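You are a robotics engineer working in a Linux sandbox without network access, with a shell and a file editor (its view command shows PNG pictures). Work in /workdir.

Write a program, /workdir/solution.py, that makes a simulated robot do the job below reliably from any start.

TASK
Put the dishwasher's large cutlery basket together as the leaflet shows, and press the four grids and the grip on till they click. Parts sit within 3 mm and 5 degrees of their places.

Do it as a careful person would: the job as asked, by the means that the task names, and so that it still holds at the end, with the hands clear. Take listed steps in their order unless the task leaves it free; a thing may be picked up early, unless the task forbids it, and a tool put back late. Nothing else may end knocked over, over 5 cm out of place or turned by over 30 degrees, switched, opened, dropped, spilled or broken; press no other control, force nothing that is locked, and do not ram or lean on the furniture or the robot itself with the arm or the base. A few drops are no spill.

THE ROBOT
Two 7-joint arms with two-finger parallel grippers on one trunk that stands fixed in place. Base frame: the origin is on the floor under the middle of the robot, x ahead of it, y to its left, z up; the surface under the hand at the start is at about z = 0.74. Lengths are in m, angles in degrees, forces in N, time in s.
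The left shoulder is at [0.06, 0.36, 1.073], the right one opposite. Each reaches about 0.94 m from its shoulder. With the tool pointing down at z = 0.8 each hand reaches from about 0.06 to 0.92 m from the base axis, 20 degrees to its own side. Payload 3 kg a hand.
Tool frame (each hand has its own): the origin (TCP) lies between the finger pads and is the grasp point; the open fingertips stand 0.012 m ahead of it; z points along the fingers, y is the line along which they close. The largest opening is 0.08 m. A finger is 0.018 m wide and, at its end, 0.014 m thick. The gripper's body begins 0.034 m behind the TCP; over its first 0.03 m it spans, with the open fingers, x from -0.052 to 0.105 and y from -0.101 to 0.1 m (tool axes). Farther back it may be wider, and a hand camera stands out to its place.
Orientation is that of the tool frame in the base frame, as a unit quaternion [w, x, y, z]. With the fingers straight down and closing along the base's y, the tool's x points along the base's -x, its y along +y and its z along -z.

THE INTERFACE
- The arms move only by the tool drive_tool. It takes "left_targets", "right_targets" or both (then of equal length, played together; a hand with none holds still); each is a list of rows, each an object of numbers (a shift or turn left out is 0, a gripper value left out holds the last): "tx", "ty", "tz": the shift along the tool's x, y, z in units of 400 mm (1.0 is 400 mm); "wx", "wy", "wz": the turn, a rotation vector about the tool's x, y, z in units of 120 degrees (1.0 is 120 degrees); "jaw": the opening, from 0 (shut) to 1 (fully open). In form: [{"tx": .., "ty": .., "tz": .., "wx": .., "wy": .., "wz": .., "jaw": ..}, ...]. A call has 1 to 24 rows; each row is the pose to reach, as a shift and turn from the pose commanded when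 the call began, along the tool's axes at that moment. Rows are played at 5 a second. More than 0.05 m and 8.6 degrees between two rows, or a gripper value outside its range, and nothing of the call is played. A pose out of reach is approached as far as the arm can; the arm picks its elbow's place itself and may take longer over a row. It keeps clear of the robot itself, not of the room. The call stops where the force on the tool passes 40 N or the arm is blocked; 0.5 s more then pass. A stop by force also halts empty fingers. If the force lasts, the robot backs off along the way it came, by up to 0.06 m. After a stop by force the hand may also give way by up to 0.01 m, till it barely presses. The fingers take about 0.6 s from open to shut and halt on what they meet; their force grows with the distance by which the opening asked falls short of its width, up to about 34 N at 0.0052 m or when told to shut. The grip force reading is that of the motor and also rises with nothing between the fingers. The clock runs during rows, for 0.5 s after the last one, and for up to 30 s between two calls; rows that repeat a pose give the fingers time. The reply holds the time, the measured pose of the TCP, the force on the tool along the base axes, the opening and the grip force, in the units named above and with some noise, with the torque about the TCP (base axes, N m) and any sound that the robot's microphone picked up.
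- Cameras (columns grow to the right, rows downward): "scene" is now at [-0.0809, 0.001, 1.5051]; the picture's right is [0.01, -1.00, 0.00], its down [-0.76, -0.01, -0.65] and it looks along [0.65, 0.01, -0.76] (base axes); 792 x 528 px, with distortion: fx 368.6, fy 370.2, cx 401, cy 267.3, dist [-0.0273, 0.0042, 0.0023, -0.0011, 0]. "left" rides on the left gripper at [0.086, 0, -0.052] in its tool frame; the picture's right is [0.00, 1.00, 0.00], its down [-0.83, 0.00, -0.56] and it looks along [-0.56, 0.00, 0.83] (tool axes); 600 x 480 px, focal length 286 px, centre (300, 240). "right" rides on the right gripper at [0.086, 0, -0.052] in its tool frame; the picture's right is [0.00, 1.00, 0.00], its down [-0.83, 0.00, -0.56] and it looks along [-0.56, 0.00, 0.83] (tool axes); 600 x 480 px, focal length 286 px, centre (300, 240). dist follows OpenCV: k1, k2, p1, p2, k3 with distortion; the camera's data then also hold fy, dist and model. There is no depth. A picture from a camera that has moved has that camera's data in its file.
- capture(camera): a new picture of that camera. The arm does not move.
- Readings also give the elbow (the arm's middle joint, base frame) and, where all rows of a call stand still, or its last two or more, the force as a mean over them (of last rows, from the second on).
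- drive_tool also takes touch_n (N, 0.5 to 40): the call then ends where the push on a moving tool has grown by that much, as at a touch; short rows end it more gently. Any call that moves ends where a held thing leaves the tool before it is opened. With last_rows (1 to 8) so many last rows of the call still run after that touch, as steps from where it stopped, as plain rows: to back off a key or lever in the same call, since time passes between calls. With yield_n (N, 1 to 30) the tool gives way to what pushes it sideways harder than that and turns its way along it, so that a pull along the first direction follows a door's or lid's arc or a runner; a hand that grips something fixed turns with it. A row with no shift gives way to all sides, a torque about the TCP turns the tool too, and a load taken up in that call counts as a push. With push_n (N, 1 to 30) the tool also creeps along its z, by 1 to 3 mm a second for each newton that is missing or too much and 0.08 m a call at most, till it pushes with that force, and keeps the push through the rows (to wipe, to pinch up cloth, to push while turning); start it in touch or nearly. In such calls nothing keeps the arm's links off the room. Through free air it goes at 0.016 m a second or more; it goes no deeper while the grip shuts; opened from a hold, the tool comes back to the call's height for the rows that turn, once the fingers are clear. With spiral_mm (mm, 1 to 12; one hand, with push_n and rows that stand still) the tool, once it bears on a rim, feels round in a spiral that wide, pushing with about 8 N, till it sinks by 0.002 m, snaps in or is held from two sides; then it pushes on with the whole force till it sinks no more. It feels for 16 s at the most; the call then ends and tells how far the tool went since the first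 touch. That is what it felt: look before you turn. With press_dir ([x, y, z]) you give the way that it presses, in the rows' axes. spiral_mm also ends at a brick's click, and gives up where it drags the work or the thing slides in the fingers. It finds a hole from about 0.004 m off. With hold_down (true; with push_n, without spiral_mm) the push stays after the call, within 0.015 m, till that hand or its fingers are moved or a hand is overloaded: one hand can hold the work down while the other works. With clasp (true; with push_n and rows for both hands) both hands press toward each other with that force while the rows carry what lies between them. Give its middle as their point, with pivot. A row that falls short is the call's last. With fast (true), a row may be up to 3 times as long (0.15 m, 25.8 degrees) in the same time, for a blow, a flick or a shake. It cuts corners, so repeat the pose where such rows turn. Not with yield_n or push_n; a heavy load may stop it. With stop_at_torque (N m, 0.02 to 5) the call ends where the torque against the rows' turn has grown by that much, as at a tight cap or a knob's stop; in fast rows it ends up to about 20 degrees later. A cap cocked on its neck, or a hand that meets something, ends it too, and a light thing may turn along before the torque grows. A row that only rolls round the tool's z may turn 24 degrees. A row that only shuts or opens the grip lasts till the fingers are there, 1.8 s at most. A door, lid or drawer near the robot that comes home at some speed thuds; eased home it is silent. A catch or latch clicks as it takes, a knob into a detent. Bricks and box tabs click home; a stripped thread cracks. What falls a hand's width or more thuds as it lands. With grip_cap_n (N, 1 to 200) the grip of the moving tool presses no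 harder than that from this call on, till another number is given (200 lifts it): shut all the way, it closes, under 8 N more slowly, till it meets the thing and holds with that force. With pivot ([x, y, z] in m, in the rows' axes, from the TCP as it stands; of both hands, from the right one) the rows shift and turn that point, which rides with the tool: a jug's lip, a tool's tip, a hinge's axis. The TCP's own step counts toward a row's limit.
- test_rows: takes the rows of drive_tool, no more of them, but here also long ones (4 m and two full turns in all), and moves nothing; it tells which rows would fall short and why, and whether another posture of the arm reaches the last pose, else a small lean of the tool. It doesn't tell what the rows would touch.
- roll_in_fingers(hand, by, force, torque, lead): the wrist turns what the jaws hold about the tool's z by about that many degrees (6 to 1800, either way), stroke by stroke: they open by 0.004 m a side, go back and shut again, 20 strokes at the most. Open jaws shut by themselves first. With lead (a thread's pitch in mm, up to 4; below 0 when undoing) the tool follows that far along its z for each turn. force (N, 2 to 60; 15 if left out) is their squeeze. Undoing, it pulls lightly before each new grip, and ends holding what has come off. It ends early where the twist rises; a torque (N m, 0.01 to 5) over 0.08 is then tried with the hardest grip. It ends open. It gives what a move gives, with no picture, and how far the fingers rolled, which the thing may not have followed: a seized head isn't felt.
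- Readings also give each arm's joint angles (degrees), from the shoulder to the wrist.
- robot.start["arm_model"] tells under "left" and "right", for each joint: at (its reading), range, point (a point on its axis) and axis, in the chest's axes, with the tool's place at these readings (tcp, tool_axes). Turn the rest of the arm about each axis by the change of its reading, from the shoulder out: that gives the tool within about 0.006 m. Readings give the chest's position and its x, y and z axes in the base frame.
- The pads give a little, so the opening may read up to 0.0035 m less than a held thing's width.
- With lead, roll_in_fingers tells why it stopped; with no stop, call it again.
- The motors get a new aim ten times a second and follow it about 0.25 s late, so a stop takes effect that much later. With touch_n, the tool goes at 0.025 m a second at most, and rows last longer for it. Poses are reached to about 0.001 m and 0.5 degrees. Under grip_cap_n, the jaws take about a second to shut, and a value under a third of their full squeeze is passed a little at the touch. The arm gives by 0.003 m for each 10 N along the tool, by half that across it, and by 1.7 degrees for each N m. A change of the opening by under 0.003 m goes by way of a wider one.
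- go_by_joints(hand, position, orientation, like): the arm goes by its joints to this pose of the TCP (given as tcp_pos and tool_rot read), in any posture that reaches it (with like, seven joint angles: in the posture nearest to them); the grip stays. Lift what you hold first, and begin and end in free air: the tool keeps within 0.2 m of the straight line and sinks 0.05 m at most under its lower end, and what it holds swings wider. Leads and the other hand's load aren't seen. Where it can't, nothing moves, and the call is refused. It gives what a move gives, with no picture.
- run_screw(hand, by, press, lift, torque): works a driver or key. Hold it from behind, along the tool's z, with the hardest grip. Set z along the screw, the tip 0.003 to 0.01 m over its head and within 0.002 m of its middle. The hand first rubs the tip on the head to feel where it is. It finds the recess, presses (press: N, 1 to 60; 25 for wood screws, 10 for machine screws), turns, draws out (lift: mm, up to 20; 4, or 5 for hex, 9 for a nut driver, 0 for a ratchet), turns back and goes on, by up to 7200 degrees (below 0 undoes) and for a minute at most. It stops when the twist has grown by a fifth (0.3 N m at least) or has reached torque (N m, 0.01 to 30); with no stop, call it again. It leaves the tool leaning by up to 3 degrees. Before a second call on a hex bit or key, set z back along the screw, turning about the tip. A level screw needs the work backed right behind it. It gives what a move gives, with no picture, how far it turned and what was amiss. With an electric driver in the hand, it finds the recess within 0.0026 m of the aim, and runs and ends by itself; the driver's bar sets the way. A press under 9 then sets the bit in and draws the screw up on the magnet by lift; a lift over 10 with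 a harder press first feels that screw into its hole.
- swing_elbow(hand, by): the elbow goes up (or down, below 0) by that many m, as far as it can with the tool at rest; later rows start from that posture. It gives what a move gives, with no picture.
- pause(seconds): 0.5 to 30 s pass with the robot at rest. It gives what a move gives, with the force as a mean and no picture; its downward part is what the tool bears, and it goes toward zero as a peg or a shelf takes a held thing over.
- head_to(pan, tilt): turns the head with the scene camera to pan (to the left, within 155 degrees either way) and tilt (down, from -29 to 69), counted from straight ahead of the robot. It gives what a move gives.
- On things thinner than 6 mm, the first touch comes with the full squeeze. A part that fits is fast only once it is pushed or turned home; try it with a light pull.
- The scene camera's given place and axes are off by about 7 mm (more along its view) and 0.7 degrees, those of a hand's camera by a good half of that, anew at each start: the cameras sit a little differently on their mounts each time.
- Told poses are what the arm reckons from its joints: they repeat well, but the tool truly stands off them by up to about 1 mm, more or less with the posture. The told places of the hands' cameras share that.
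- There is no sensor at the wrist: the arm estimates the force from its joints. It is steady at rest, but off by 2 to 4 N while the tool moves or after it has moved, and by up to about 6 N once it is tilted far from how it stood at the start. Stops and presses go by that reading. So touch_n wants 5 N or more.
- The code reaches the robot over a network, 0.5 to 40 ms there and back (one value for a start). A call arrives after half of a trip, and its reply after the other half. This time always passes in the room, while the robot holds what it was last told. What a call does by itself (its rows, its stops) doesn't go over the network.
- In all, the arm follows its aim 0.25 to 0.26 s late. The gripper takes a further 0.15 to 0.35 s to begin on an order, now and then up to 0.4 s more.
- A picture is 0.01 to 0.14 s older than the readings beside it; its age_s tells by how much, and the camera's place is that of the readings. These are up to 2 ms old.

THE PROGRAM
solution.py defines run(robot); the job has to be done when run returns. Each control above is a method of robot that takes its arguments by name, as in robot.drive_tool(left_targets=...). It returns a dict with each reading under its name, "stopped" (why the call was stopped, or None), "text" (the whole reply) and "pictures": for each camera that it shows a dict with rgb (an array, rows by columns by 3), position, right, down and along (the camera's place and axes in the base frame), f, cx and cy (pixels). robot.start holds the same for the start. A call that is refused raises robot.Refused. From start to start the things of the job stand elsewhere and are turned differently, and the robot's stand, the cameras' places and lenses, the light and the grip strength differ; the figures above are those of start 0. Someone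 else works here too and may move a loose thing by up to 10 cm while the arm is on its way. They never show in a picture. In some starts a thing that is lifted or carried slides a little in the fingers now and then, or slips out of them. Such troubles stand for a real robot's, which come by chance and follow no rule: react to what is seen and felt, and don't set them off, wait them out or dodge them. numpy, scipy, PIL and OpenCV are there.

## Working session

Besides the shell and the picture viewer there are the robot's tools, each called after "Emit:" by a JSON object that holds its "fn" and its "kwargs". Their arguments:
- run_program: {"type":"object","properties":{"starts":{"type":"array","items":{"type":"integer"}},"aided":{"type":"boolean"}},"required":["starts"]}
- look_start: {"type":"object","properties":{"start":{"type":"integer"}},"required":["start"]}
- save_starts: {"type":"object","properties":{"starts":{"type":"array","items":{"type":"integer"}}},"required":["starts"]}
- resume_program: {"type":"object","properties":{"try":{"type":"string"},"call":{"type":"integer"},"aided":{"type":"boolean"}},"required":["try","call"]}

Start 0 reads:
time: 0.0
left_tcp_pos: [0.6183, 0.2758, 1.0801]
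left_tool_rot: [0.0, 0.001, 1.0, 0.0]
left_contact_force: [0.0, 0.0, 0.0]
left_ft_torque: [0.0, 0.0, 0.0]
left_finger_gap: 0.0801
left_grasp_force: 0.1
left_joint angles: [5.0, 2.6, 3.6, 114.0, -0.2, 63.5, 8.7]
left_elbow: [0.1548, 0.3458, 1.385]
right_tcp_pos: [0.5686, -0.1972, 1.0196]
right_tool_rot: [0.001, -0.004, 1.0, -0.001]
right_contact_force: [0.0, 0.0, 0.0]
right_ft_torque: [0.0, 0.0, 0.0]
right_finger_gap: 0.0801
right_grasp_force: 0.0
right_joint angles: [13.2, 0.9, 4.6, 125.4, -0.3, 53.6, 17.6]
right_elbow: [0.1441, -0.334, 1.3881]
chest position: [0.0001, -0.0001, 1.0729]
chest axes: [[1.0, 0.0004, 0.0], [-0.0004, 1.0, 0.0], [0.0, 0.0, 1.0]]
head pan, tilt: [0.7, 49.1]
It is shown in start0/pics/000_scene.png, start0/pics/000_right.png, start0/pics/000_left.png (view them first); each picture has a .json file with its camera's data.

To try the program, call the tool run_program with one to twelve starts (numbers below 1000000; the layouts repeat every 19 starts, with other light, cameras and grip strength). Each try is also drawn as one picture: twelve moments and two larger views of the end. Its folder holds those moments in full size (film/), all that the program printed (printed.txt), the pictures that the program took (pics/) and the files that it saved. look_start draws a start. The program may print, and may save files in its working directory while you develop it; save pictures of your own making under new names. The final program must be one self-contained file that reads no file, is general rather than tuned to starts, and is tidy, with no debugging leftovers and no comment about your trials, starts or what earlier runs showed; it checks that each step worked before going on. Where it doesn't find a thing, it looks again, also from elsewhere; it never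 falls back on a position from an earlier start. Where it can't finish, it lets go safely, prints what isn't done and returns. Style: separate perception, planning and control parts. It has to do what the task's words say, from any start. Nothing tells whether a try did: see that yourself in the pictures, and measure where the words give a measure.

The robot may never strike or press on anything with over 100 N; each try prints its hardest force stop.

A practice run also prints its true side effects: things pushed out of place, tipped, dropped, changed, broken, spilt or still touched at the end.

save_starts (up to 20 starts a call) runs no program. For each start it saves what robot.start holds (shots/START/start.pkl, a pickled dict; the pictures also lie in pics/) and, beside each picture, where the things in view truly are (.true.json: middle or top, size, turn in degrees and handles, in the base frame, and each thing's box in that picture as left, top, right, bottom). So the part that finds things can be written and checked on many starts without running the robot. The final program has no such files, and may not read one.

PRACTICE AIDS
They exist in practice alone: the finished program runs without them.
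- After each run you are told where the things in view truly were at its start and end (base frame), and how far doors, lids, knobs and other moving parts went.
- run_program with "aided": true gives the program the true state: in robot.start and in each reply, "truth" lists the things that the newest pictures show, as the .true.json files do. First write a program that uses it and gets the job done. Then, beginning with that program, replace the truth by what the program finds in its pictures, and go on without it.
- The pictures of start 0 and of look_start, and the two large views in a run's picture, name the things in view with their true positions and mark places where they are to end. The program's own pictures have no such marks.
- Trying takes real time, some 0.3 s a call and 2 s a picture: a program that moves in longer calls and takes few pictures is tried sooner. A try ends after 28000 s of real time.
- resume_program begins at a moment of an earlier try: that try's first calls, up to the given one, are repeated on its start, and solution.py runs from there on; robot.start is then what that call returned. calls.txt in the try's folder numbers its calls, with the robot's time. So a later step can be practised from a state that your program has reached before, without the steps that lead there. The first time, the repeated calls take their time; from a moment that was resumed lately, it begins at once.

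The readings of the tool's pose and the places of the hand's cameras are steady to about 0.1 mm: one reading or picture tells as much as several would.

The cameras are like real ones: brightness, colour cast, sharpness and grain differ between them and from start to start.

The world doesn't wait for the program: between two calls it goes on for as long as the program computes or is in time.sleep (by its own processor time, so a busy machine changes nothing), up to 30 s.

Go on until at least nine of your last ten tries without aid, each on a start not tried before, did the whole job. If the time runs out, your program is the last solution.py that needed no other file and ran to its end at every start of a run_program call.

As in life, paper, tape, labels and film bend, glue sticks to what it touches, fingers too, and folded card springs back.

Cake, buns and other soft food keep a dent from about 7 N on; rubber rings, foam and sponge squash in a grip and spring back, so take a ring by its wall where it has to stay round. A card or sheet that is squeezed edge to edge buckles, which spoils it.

```bash
cd /workdir; ls -laR . | head -50; cat start0/pics/*.json; nproc; free -g; python3 -V
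```

```text
.:
total 16
drwxr-xr-x  4 agent agent 4096 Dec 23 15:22 .
drwxr-xr-x 22 root  root  4096 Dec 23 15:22 ..
drwxr-xr-x  2 agent agent 4096 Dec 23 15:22 pics
drwxr-xr-x  3 agent agent 4096 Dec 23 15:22 start0

./pics:
total 8
drwxr-xr-x 2 agent agent 4096 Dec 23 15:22 .
drwxr-xr-x 4 agent agent 4096 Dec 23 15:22 ..

./start0:
total 12
drwxr-xr-x 3 agent agent 4096 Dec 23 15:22 .
drwxr-xr-x 4 agent agent 4096 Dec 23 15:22 ..
drwxr-xr-x 2 agent agent 4096 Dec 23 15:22 pics

./start0/pics:
total 1252
drwxr-xr-x 2 agent agent   4096 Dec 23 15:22 .
drwxr-xr-x 3 agent agent   4096 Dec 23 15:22 ..
-rw-r--r-- 1 agent agent    196 Jan  1  1970 000_left.json
-rw-r--r-- 1 agent agent 369396 Jan  1  1970 000_left.png
-rw-r--r-- 1 agent agent    196 Jan  1  1970 000_right.json
-rw-r--r-- 1 agent agent 368782 Jan  1  1970 000_right.png
-rw-r--r-- 1 agent agent    277 Jan  1  1970 000_scene.json
-rw-r--r-- 1 agent agent 514874 Jan  1  1970 000_scene.png
{"position": [0.5316, 0.2764, 1.1321], "right": [0.0022, 1.0, 0.0013], "down": [0.8272, -0.0026, 0.5618], "along": [0.5618, -0.0001, -0.8272], "f": 286.5, "cx": 300.0, "cy": 240.0, "age_s": 0.043}{"position": [0.4819, -0.1979, 1.0719], "right": [-0.0048, 1.0, -0.001], "down": [0.8262, 0.0046, 0.5634], "along": [0.5634, 0.0019, -0.8262], "f": 286.5, "cx": 300.0, "cy": 240.0, "age_s": 0.038}{"position": [-0.0809, 0.001, 1.5051], "right": [0.0121, -0.9999, 0.0], "down": [-0.7563, -0.0092, -0.6542], "along": [0.6541, 0.0079, -0.7563], "f": 368.6, "cx": 401.0, "cy": 267.3, "fy": 370.2, "dist": [-0.0273, 0.0042, 0.0023, -0.0011, 0], "model": "radial", "age_s": 0.051}2
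               total        used        free      shared  buff/cache   available
Mem:               3           0           3           0           0           3
Swap:              0           0           0
Python 3.13.15
```

View /workdir/start0/pics/000_scene.png

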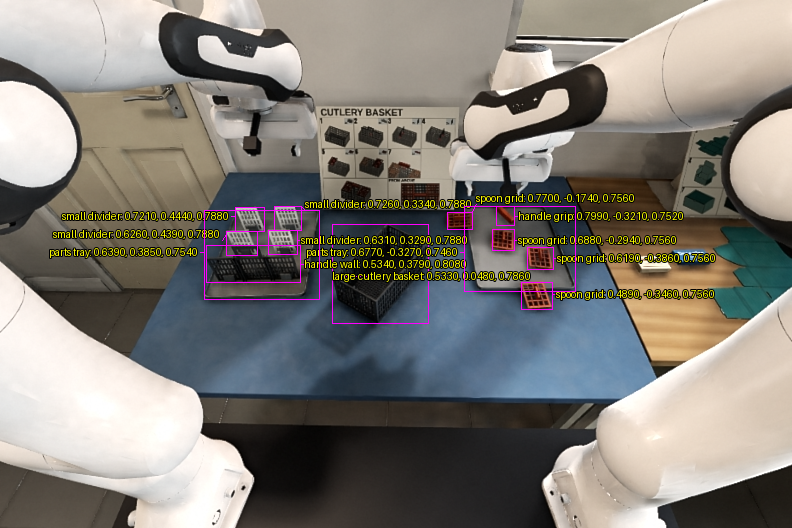

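View /workdir/start0/pics/000_right.png

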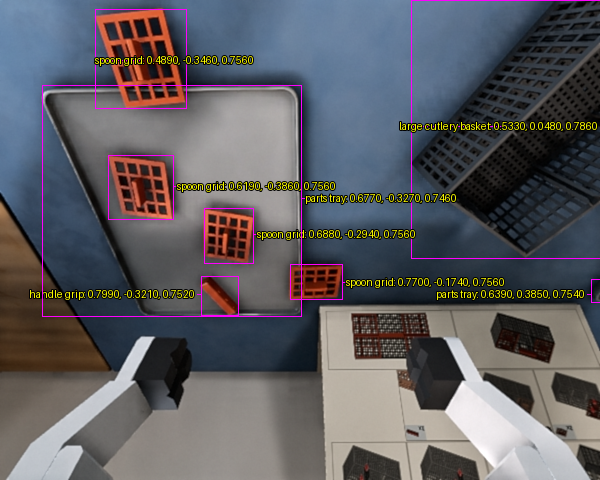

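View /workdir/start0/pics/000_left.png

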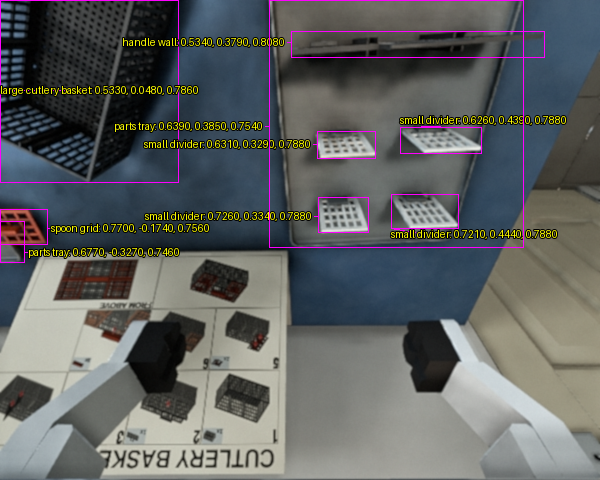

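Emit:
{"fn": "save_starts", "kwargs": {"starts": [0,1,2,3,4,5,6,7,8,9,10,11,12,13,14,15,16,17,18]}}

```text
shots/0: start.pkl, pics/000_scene.true.json, pics/000_right.true.json, pics/000_left.true.json
shots/1: start.pkl, pics/000_scene.true.json, pics/000_right.true.json, pics/000_left.true.json
shots/2: start.pkl, pics/000_scene.true.json, pics/000_right.true.json, pics/000_left.true.json
shots/3: start.pkl, pics/000_scene.true.json, pics/000_right.true.json, pics/000_left.true.json
shots/4: start.pkl, pics/000_scene.true.json, pics/000_right.true.json, pics/000_left.true.json
shots/5: start.pkl, pics/000_scene.true.json, pics/000_right.true.json, pics/000_left.true.json
shots/6: start.pkl, pics/000_scene.true.json, pics/000_right.true.json, pics/000_left.true.json
shots/7: start.pkl, pics/000_scene.true.json, pics/000_right.true.json, pics/000_left.true.json
shots/8: start.pkl, pics/000_scene.true.json, pics/000_right.true.json, pics/000_left.true.json
shots/9: start.pkl, pics/000_scene.true.json, pics/000_right.true.json, pics/000_left.true.json
shots/10: start.pkl, pics/000_scene.true.json, pics/000_right.true.json, pics/000_left.true.json
shots/11: start.pkl, pics/000_scene.true.json, pics/000_right.true.json, pics/000_left.true.json
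shots/12: start.pkl, pics/000_scene.true.json, pics/000_right.true.json, pics/000_left.true.json
shots/13: start.pkl, pics/000_scene.true.json, pics/000_right.true.json, pics/000_left.true.json
shots/14: start.pkl, pics/000_scene.true.json, pics/000_right.true.json, pics/000_left.true.json
shots/15: start.pkl, pics/000_scene.true.json, pics/000_right.true.json, pics/000_left.true.json
shots/16: start.pkl, pics/000_scene.true.json, pics/000_right.true.json, pics/000_left.true.json
shots/17: start.pkl, pics/000_scene.true.json, pics/000_right.true.json, pics/000_left.true.json
shots/18: start.pkl, pics/000_scene.true.json, pics/000_right.true.json, pics/000_left.true.json
```

Emit:
{"fn": "look_start", "kwargs": {"start": 1}}

```text
time: 0.0
left_tcp_pos: [0.5685, 0.2675, 1.0919]
left_tool_rot: [0.0, 0.0, 1.0, 0.0]
left_contact_force: [0.0, 0.0, 0.0]
left_ft_torque: [0.0, 0.0, 0.0]
left_finger_gap: 0.0799
left_grasp_force: 0.1
left_joint angles: [5.1, -6.1, 5.1, 122.5, 0.6, 63.6, 9.9]
left_elbow: [0.1068, 0.349, 1.3961]
right_tcp_pos: [0.5619, -0.2203, 1.0805]
right_tool_rot: [0.001, 0.0, 1.0, 0.0]
right_contact_force: [0.0, 0.0, 0.0]
right_ft_torque: [0.0, 0.0, 0.0]
right_finger_gap: 0.0799
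right_grasp_force: 0.1
right_joint angles: [10.1, -5.0, 5.3, 123.0, 0.5, 61.9, 15.1]
right_elbow: [0.1121, -0.343, 1.3949]
chest position: [-0.0, 0.0, 1.0729]
chest axes: [[1.0, 0.0004, 0.0], [-0.0004, 1.0, 0.0], [0.0, 0.0, 1.0]]
head pan, tilt: [10.1, 49.6]
pictures: runs/002_start1/pics/000_scene.png, runs/002_start1/pics/000_right.png, runs/002_start1/pics/000_left.png
```

```bash
cd /workdir; ls -R shots/0 runs; cat shots/0/pics/000_scene.true.json; echo; python3 -c "
import pickle
s=pickle.load(open('shots/0/start.pkl','rb'))
for k,v in s.items():
    if k=='pictures':
        for c,p in v.items(): print(c,{a:(b if a!='rgb' else b.shape) for a,b in p.items()})
    else: print(k,':',v)
"
```

```text
runs:
002_start1

runs/002_start1:
pics

runs/002_start1/pics:
000_left.json
000_left.png
000_right.json
000_right.png
000_scene.json
000_scene.png

shots/0:
pics
start.pkl

shots/0/pics:
000_left.json
000_left.png
000_left.true.json
000_right.json
000_right.png
000_right.true.json
000_scene.json
000_scene.png
000_scene.true.json
{"time_s": 0.0, "things": [{"name": "large cutlery basket", "centre": [0.533, 0.048, 0.786], "size": [0.224, 0.128, 0.092], "yaw": -33.0, "tilt": 0, "foot_top_z": [0.74, 0.832], "box": [332, 224, 428, 323]}, {"name": "handle wall", "centre": [0.534, 0.379, 0.808], "size": [0.217, 0.014, 0.128], "yaw": -87.0, "tilt": 0, "foot_top_z": [0.744, 0.872], "box": [206, 245, 300, 282]}, {"name": "small divider", "centre": [0.626, 0.439, 0.788], "size": [0.058, 0.003, 0.088], "yaw": -87.0, "tilt": 0, "foot_top_z": [0.744, 0.832], "box": [226, 231, 257, 255]}, {"name": "small divider", "centre": [0.631, 0.329, 0.788], "size": [0.058, 0.003, 0.088], "yaw": -87.0, "tilt": 0, "foot_top_z": [0.744, 0.832], "box": [268, 230, 297, 254]}, {"name": "small divider",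 "centre": [0.721, 0.444, 0.788], "size": [0.058, 0.003, 0.088], "yaw": -87.0, "tilt": 0, "foot_top_z": [0.744, 0.832], "box": [235, 207, 264, 231]}, {"name": "small divider", "centre": [0.726, 0.334, 0.788], "size": [0.058, 0.003, 0.088], "yaw": -87.0, "tilt": 0, "foot_top_z": [0.744, 0.832], "box": [274, 206, 301, 230]}, {"name": "spoon grid", "centre": [0.77, -0.174, 0.756], "size": [0.074, 0.061, 0.025], "yaw": -93.0, "tilt": 6, "foot_top_z": [0.739, 0.773], "box": [447, 212, 472, 229]}, {"name": "spoon grid", "centre": [0.688, -0.294, 0.756], "size": [0.074, 0.061, 0.025], "yaw": 169.0, "tilt": 0, "foot_top_z": [0.744, 0.769], "box": [492, 229, 514, 250]}, {"name": "spoon grid", "centre": [0.619, -0.386, 0.756], "size": [0.074, 0.061, 0.025], "yaw": -7.0, "tilt": 0, "foot_top_z": [0.744, 0.769], "box": [527, 247, 553, 269]}, {"name": "spoon grid", "centre": [0.489, -0.346, 0.756], "size": [0.074, 0.061, 0.025], "yaw": 5.0, "tilt": 6, "foot_top_z": [0.739, 0.773], "box": [521, 282, 552, 309]}, {"name": "handle grip", "centre": [0.799, -0.321, 0.752], "size": [0.072, 0.014, 0.016], "yaw": 29.0, "tilt": 0, "foot_top_z": [0.744, 0.76], "box": [496, 206, 514, 225]}, {"name": "parts tray", "centre": [0.677, -0.327, 0.746], "size": [0.26, 0.33, 0.013], "yaw": -89.0, "tilt": 0, "foot_top_z": [0.74, 0.753], "box": [464, 206, 575, 291]}, {"name": "parts tray", "centre": [0.639, 0.385, 0.754], "size": [0.26, 0.33, 0.028], "yaw": -87.0, "tilt": 0, "foot_top_z": [0.74, 0.768], "box": [204, 210, 319, 299]}]}
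stopped : None
text : time: 0.0
left_tcp_pos: [0.6183, 0.2758, 1.0801]
left_tool_rot: [0.0, 0.001, 1.0, 0.0]
left_contact_force: [0.0, 0.0, 0.0]
left_ft_torque: [0.0, 0.0, 0.0]
left_finger_gap: 0.0801
left_grasp_force: 0.1
left_joint angles: [5.0, 2.6, 3.6, 114.0, -0.2, 63.5, 8.7]
left_elbow: [0.1548, 0.3458, 1.385]
right_tcp_pos: [0.5686, -0.1972, 1.0196]
right_tool_rot: [0.001, -0.004, 1.0, -0.001]
right_contact_force: [0.0, 0.0, 0.0]
right_ft_torque: [0.0, 0.0, 0.0]
right_finger_gap: 0.0801
right_grasp_force: 0.0
right_joint angles: [13.2, 0.9, 4.6, 125.4, -0.3, 53.6, 17.6]
right_elbow: [0.1441, -0.334, 1.3881]
chest position: [0.0001, -0.0001, 1.0729]
chest axes: [[1.0, 0.0004, 0.0], [-0.0004, 1.0, 0.0], [0.0, 0.0, 1.0]]
head pan, tilt: [0.7, 49.1]
time : 0.0
left_tcp_pos : [0.6183, 0.2758, 1.0801]
left_tool_rot : [0.0, 0.001, 1.0, 0.0]
left_contact_force : [0.0, 0.0, 0.0]
left_ft_torque : [0.0, 0.0, 0.0]
left_finger_gap : 0.0801
left_grasp_force : 0.1
left_joint angles : [5.0, 2.6, 3.6, 114.0, -0.2, 63.5, 8.7]
left_elbow : [0.1548, 0.3458, 1.385]
right_tcp_pos : [0.5686, -0.1972, 1.0196]
right_tool_rot : [0.001, -0.004, 1.0, -0.001]
right_contact_force : [0.0, 0.0, 0.0]
right_ft_torque : [0.0, 0.0, 0.0]
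right_finger_gap : 0.0801
right_grasp_force : 0.0
right_joint angles : [13.2, 0.9, 4.6, 125.4, -0.3, 53.6, 17.6]
right_elbow : [0.1441, -0.334, 1.3881]
chest position : [0.0001, -0.0001, 1.0729]
chest axes : [[1.0, 0.0004, 0.0], [-0.0004, 1.0, 0.0], [0.0, 0.0, 1.0]]
head pan, tilt : [0.7, 49.1]
scene {'position': array([-8.0900e-02,  1.0000e-03,  1.5051e+00]), 'right': array([ 0.0121, -0.9999,  0.    ]), 'down': array([-0.7563, -0.0092, -0.6542]), 'along': array([ 0.6541,  0.0079, -0.7563]), 'f': 368.6, 'cx': 401.0, 'cy': 267.3, 'fy': 370.2, 'dist': array([-0.0273,  0.0042,  0.0023, -0.0011,  0.    ]), 'model': 'radial', 'age_s': 0.051, 'rgb': (528, 792, 3)}
right {'position': array([ 0.4819, -0.1979,  1.0719]), 'right': array([-0.0048,  1.    , -0.001 ]), 'down': array([0.8262, 0.0046, 0.5634]), 'along': array([ 0.5634,  0.0019, -0.8262]), 'f': 286.5, 'cx': 300.0, 'cy': 240.0, 'age_s': 0.038, 'rgb': (480, 600, 3)}
left {'position': array([0.5316, 0.2764, 1.1321]), 'right': array([0.0022, 1.    , 0.0013]), 'down': array([ 0.8272, -0.0026,  0.5618]), 'along': array([ 5.618e-01, -1.000e-04, -8.272e-01]), 'f': 286.5, 'cx': 300.0, 'cy': 240.0, 'age_s': 0.043, 'rgb': (480, 600, 3)}
arm_model : {'left': {'at': [5.04, 2.57, 3.61, 113.98, -0.21, 63.47, 8.66], 'range': [[-164.0, 164.0], [-99.0, 99.0], [-164.0, 164.0], [6.0, 174.0], [-164.0, 164.0], [-33.0, 179.0], [-209.0, 119.0]], 'point': [[0.06, 0.36, 0.0], [0.06, 0.36, 0.0], [0.0741, 0.3588, 0.3157], [0.1556, 0.3463, 0.312], [0.5316, 0.2888, 0.2142], [0.5316, 0.2888, 0.2142], [0.6186, 0.2755, 0.1072]], 'axis': [[0.0, 0.0, -1.0], [0.0879, 0.9961, 0.0], [-0.0446, 0.0039, -0.999], [0.1505, 0.9886, -0.0028], [-0.8842, 0.1358, 0.4469], [0.152, 0.9884, 0.0004], [0.0002, -0.0004, 1.0]], 'slides': [False, False, False, False, False,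 False, False], 'tcp': [0.6185, 0.2756, 0.0072], 'tool_axes': [[-1.0, 0.0014, 0.0002], [0.0014, 1.0, 0.0004], [-0.0002, 0.0004, -1.0]]}, 'right': {'at': [13.2, 0.92, 4.59, 125.43, -0.26, 53.62, 17.61], 'range': [[-164.0, 164.0], [-99.0, 99.0], [-164.0, 164.0], [6.0, 174.0], [-164.0, 164.0], [-33.0, 179.0], [-209.0, 119.0]], 'point': [[0.06, -0.36, 0.0], [0.06, -0.36, 0.0], [0.0649, -0.3588, 0.316], [0.1435, -0.3336, 0.3146], [0.4845, -0.224, 0.1535], [0.4845, -0.224, 0.1535], [0.5683, -0.1971, 0.0466]], 'axis': [[0.0, 0.0, 1.0], [-0.2284, 0.9736, 0.0], [0.0156, 0.0037, 0.9999], [-0.3056, 0.9522, 0.0013], [0.7667, 0.2469, -0.5927], [-0.3081, 0.9514, -0.0023], [0.0013, -0.002, -1.0]], 'slides': [False, False, False, False, False, False, False], 'tcp': [0.5685, -0.1973, -0.0534], 'tool_axes': [[-1.0, -0.0058, -0.0013], [-0.0058, 1.0, -0.002], [0.0013, -0.002, -1.0]]}}
```

View /workdir/runs/002_start1/pics/000_scene.png

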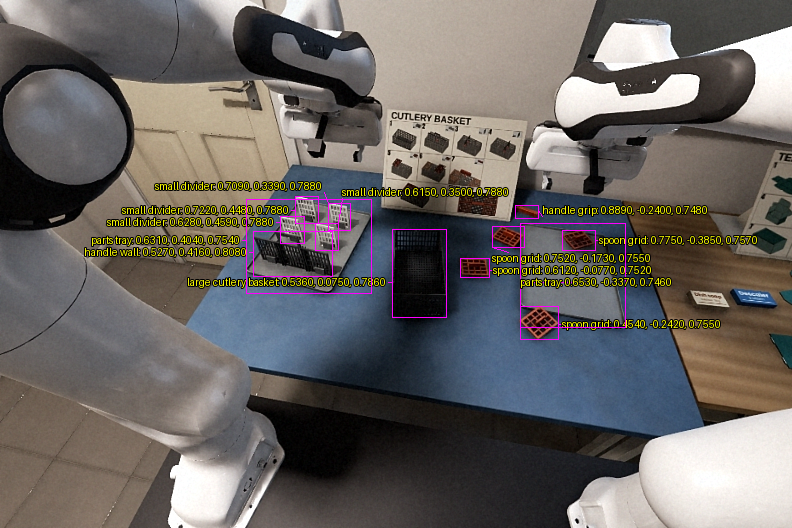

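```bash
cd /workdir; python3 -c "
import json
for i in range(19):
    t=json.load(open(f'shots/{i}/pics/000_scene.true.json'))['things']
    print('---',i)
    for o in t: print('  ',o['name'][:14].ljust(14),o['centre'],o['size'],o['yaw'],o['tilt'],o['foot_top_z'],{k:v for k,v in o.items() if k not in ('name','centre','size','yaw','tilt','foot_top_z','box')} or '')
" > truths.txt; grep -E "^---|large|handle|tray" truths.txt
python3 -c "
import pickle,numpy as np,cv2
ims=[]
for i in range(19):
    s=pickle.load(open(f'shots/{i}/start.pkl','rb'))
    im=s['pictures']['scene']['rgb'][60:380,120:680].copy()
    cv2.putText(im,str(i),(5,20),0,0.7,(255,255,0),2)
    ims.append(im)
ims.append(ims[0]*0);ims.append(ims[0]*0)
for k,(a,b) in enumerate([(0,9),(9,21)]):
    m=np.vstack([np.hstack(ims[j:j+3]) for j in range(a,b,3)])
    cv2.imwrite(f'pics/mont{k}.png',m[...,::-1])
"
```

```text
--- 0
   large cutlery  [0.533, 0.048, 0.786] [0.224, 0.128, 0.092] -33.0 0 [0.74, 0.832] 
   handle wall    [0.534, 0.379, 0.808] [0.217, 0.014, 0.128] -87.0 0 [0.744, 0.872] 
   handle grip    [0.799, -0.321, 0.752] [0.072, 0.014, 0.016] 29.0 0 [0.744, 0.76] 
   parts tray     [0.677, -0.327, 0.746] [0.26, 0.33, 0.013] -89.0 0 [0.74, 0.753] 
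   parts tray     [0.639, 0.385, 0.754] [0.26, 0.33, 0.028] -87.0 0 [0.74, 0.768] 
--- 1
   large cutlery  [0.536, 0.075, 0.786] [0.224, 0.128, 0.092] 9.0 0 [0.74, 0.832] 
   handle wall    [0.527, 0.416, 0.808] [0.217, 0.014, 0.128] -97.0 0 [0.744, 0.872] 
   handle grip    [0.889, -0.24, 0.748] [0.072, 0.014, 0.016] -111.0 0 [0.74, 0.756] 
   parts tray     [0.653, -0.337, 0.746] [0.26, 0.33, 0.013] -93.0 0 [0.74, 0.753] 
   parts tray     [0.631, 0.404, 0.754] [0.26, 0.33, 0.028] -97.0 0 [0.74, 0.768] 
--- 2
   large cutlery  [0.62, -0.025, 0.786] [0.224, 0.128, 0.092] -161.0 0 [0.74, 0.832] 
   handle wall    [0.522, 0.283, 0.808] [0.217, 0.014, 0.128] -85.0 0 [0.744, 0.872] 
   handle grip    [0.759, -0.55, 0.752] [0.072, 0.014, 0.016] -142.0 0 [0.744, 0.76] 
   parts tray     [0.627, 0.292, 0.754] [0.26, 0.33, 0.028] -85.0 0 [0.74, 0.768] 
   parts tray     [0.674, -0.461, 0.746] [0.26, 0.33, 0.013] -93.0 0 [0.74, 0.753] 
--- 3
   large cutlery  [0.622, 0.019, 0.786] [0.224, 0.128, 0.092] -36.0 0 [0.74, 0.832] 
   handle wall    [0.593, 0.387, 0.808] [0.217, 0.014, 0.128] -91.0 0 [0.744, 0.872] 
   handle grip    [0.83, -0.349, 0.752] [0.072, 0.014, 0.016] -149.0 0 [0.744, 0.76] 
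   parts tray     [0.707, -0.366, 0.746] [0.26, 0.33, 0.013] -95.0 0 [0.74, 0.753] 
   parts tray     [0.698, 0.385, 0.754] [0.26, 0.33, 0.028] -91.0 0 [0.74, 0.768] 
--- 4
   large cutlery  [0.679, -0.015, 0.786] [0.224, 0.128, 0.092] -85.0 0 [0.74, 0.832] 
   handle wall    [0.528, 0.304, 0.808] [0.217, 0.014, 0.128] -88.0 0 [0.744, 0.872] 
   handle grip    [0.522, -0.097, 0.748] [0.072, 0.014, 0.016] -7.0 0 [0.74, 0.756] 
   parts tray     [0.633, 0.309, 0.754] [0.26, 0.33, 0.028] -88.0 0 [0.74, 0.768] 
   parts tray     [0.675, -0.333, 0.746] [0.26, 0.33, 0.013] -92.0 0 [0.74, 0.753] 
--- 5
   large cutlery  [0.463, 0.021, 0.786] [0.224, 0.128, 0.092] -24.0 0 [0.74, 0.832] 
   handle wall    [0.566, 0.428, 0.808] [0.217, 0.014, 0.128] -97.0 0 [0.744, 0.872] 
   handle grip    [0.581, -0.354, 0.752] [0.072, 0.014, 0.016] 155.0 0 [0.744, 0.76] 
   parts tray     [0.683, -0.334, 0.746] [0.26, 0.33, 0.013] -91.0 0 [0.74, 0.753] 
   parts tray     [0.671, 0.415, 0.754] [0.26, 0.33, 0.028] -97.0 0 [0.74, 0.768] 
--- 6
   large cutlery  [0.535, 0.018, 0.786] [0.224, 0.128, 0.092] -152.0 0 [0.74, 0.832] 
   handle wall    [0.577, 0.362, 0.808] [0.217, 0.014, 0.128] -88.0 0 [0.744, 0.872] 
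   handle grip    [0.607, -0.375, 0.752] [0.072, 0.014, 0.016] 145.0 0 [0.744, 0.76] 
   parts tray     [0.682, 0.366, 0.754] [0.26, 0.33, 0.028] -88.0 0 [0.74, 0.768] 
   parts tray     [0.703, -0.401, 0.746] [0.26, 0.33, 0.013] -100.0 0 [0.74, 0.753] 
--- 7
   large cutlery  [0.65, -0.012, 0.786] [0.224, 0.128, 0.092] -119.0 0 [0.74, 0.832] 
   handle wall    [0.582, 0.38, 0.808] [0.217, 0.014, 0.128] -94.0 0 [0.744, 0.872] 
   handle grip    [0.696, -0.432, 0.752] [0.072, 0.014, 0.016] -97.0 0 [0.744, 0.76] 
   parts tray     [0.722, -0.392, 0.746] [0.26, 0.33, 0.013] -88.0 0 [0.74, 0.753] 
   parts tray     [0.687, 0.372, 0.754] [0.26, 0.33, 0.028] -94.0 0 [0.74, 0.768] 
--- 8
   large cutlery  [0.702, -0.067, 0.786] [0.224, 0.128, 0.092] -81.0 0 [0.74, 0.832] 
   handle wall    [0.634, 0.312, 0.808] [0.217, 0.014, 0.128] -93.0 0 [0.744, 0.872] 
   handle grip    [0.502, -0.237, 0.748] [0.072, 0.014, 0.016] -111.0 0 [0.74, 0.756] 
   parts tray     [0.739, 0.306, 0.754] [0.26, 0.33, 0.028] -93.0 0 [0.74, 0.768] 
   parts tray     [0.726, -0.435, 0.746] [0.26, 0.33, 0.013] -89.0 0 [0.74, 0.753] 
--- 9
   large cutlery  [0.644, 0.096, 0.786] [0.224, 0.128, 0.092] -6.0 0 [0.74, 0.832] 
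   handle wall    [0.607, 0.436, 0.808] [0.217, 0.014, 0.128] -79.0 0 [0.744, 0.872] 
   handle grip    [0.441, -0.324, 0.748] [0.072, 0.014, 0.016] 68.0 0 [0.74, 0.756] 
   parts tray     [0.744, -0.32, 0.746] [0.26, 0.33, 0.013] -91.0 0 [0.74, 0.753] 
   parts tray     [0.71, 0.456, 0.754] [0.26, 0.33, 0.028] -79.0 0 [0.74, 0.768] 
--- 10
   large cutlery  [0.755, 0.006, 0.786] [0.224, 0.128, 0.092] 97.0 0 [0.74, 0.832] 
   handle wall    [0.611, 0.357, 0.808] [0.217, 0.014, 0.128] -94.0 0 [0.744, 0.872] 
   handle grip    [0.645, -0.371, 0.752] [0.072, 0.014, 0.016] -24.0 0 [0.744, 0.76] 
   parts tray     [0.715, 0.349, 0.754] [0.26, 0.33, 0.028] -94.0 0 [0.74, 0.768] 
   parts tray     [0.741, -0.4, 0.746] [0.26, 0.33, 0.013] -92.0 0 [0.74, 0.753] 
--- 11
   large cutlery  [0.463, 0.083, 0.786] [0.224, 0.128, 0.092] 105.0 0 [0.74, 0.832] 
   handle wall    [0.549, 0.405, 0.808] [0.217, 0.014, 0.128] -95.0 0 [0.744, 0.872] 
   handle grip    [0.741, -0.235, 0.752] [0.072, 0.014, 0.016] -4.0 0 [0.744, 0.76] 
   parts tray     [0.631, -0.283, 0.746] [0.26, 0.33, 0.013] -85.0 0 [0.74, 0.753] 
   parts tray     [0.654, 0.395, 0.754] [0.26, 0.33, 0.028] -95.0 0 [0.74, 0.768] 
--- 12
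   large cutlery  [0.75, 0.207, 0.786] [0.224, 0.128, 0.092] -68.0 0 [0.74, 0.832] 
   handle wall    [0.625, 0.528, 0.808] [0.217, 0.014, 0.128] -96.0 0 [0.744, 0.872] 
   handle grip    [0.803, -0.037, 0.748] [0.072, 0.014, 0.016] -92.0 0 [0.74, 0.756] Traceback (most recent call last):
  File "<string>", line 6, in <module>
    for o in t: print('  ',o['name'][:14].ljust(14),o['centre'],o['size'],o['yaw'],o['tilt'],o['foot_top_z'],{k:v for k,v in o.items() if k not in ('name','centre','size','yaw','tilt','foot_top_z','box')} or '')
                                                                ~^^^^^^^^
KeyError: 'size'
```

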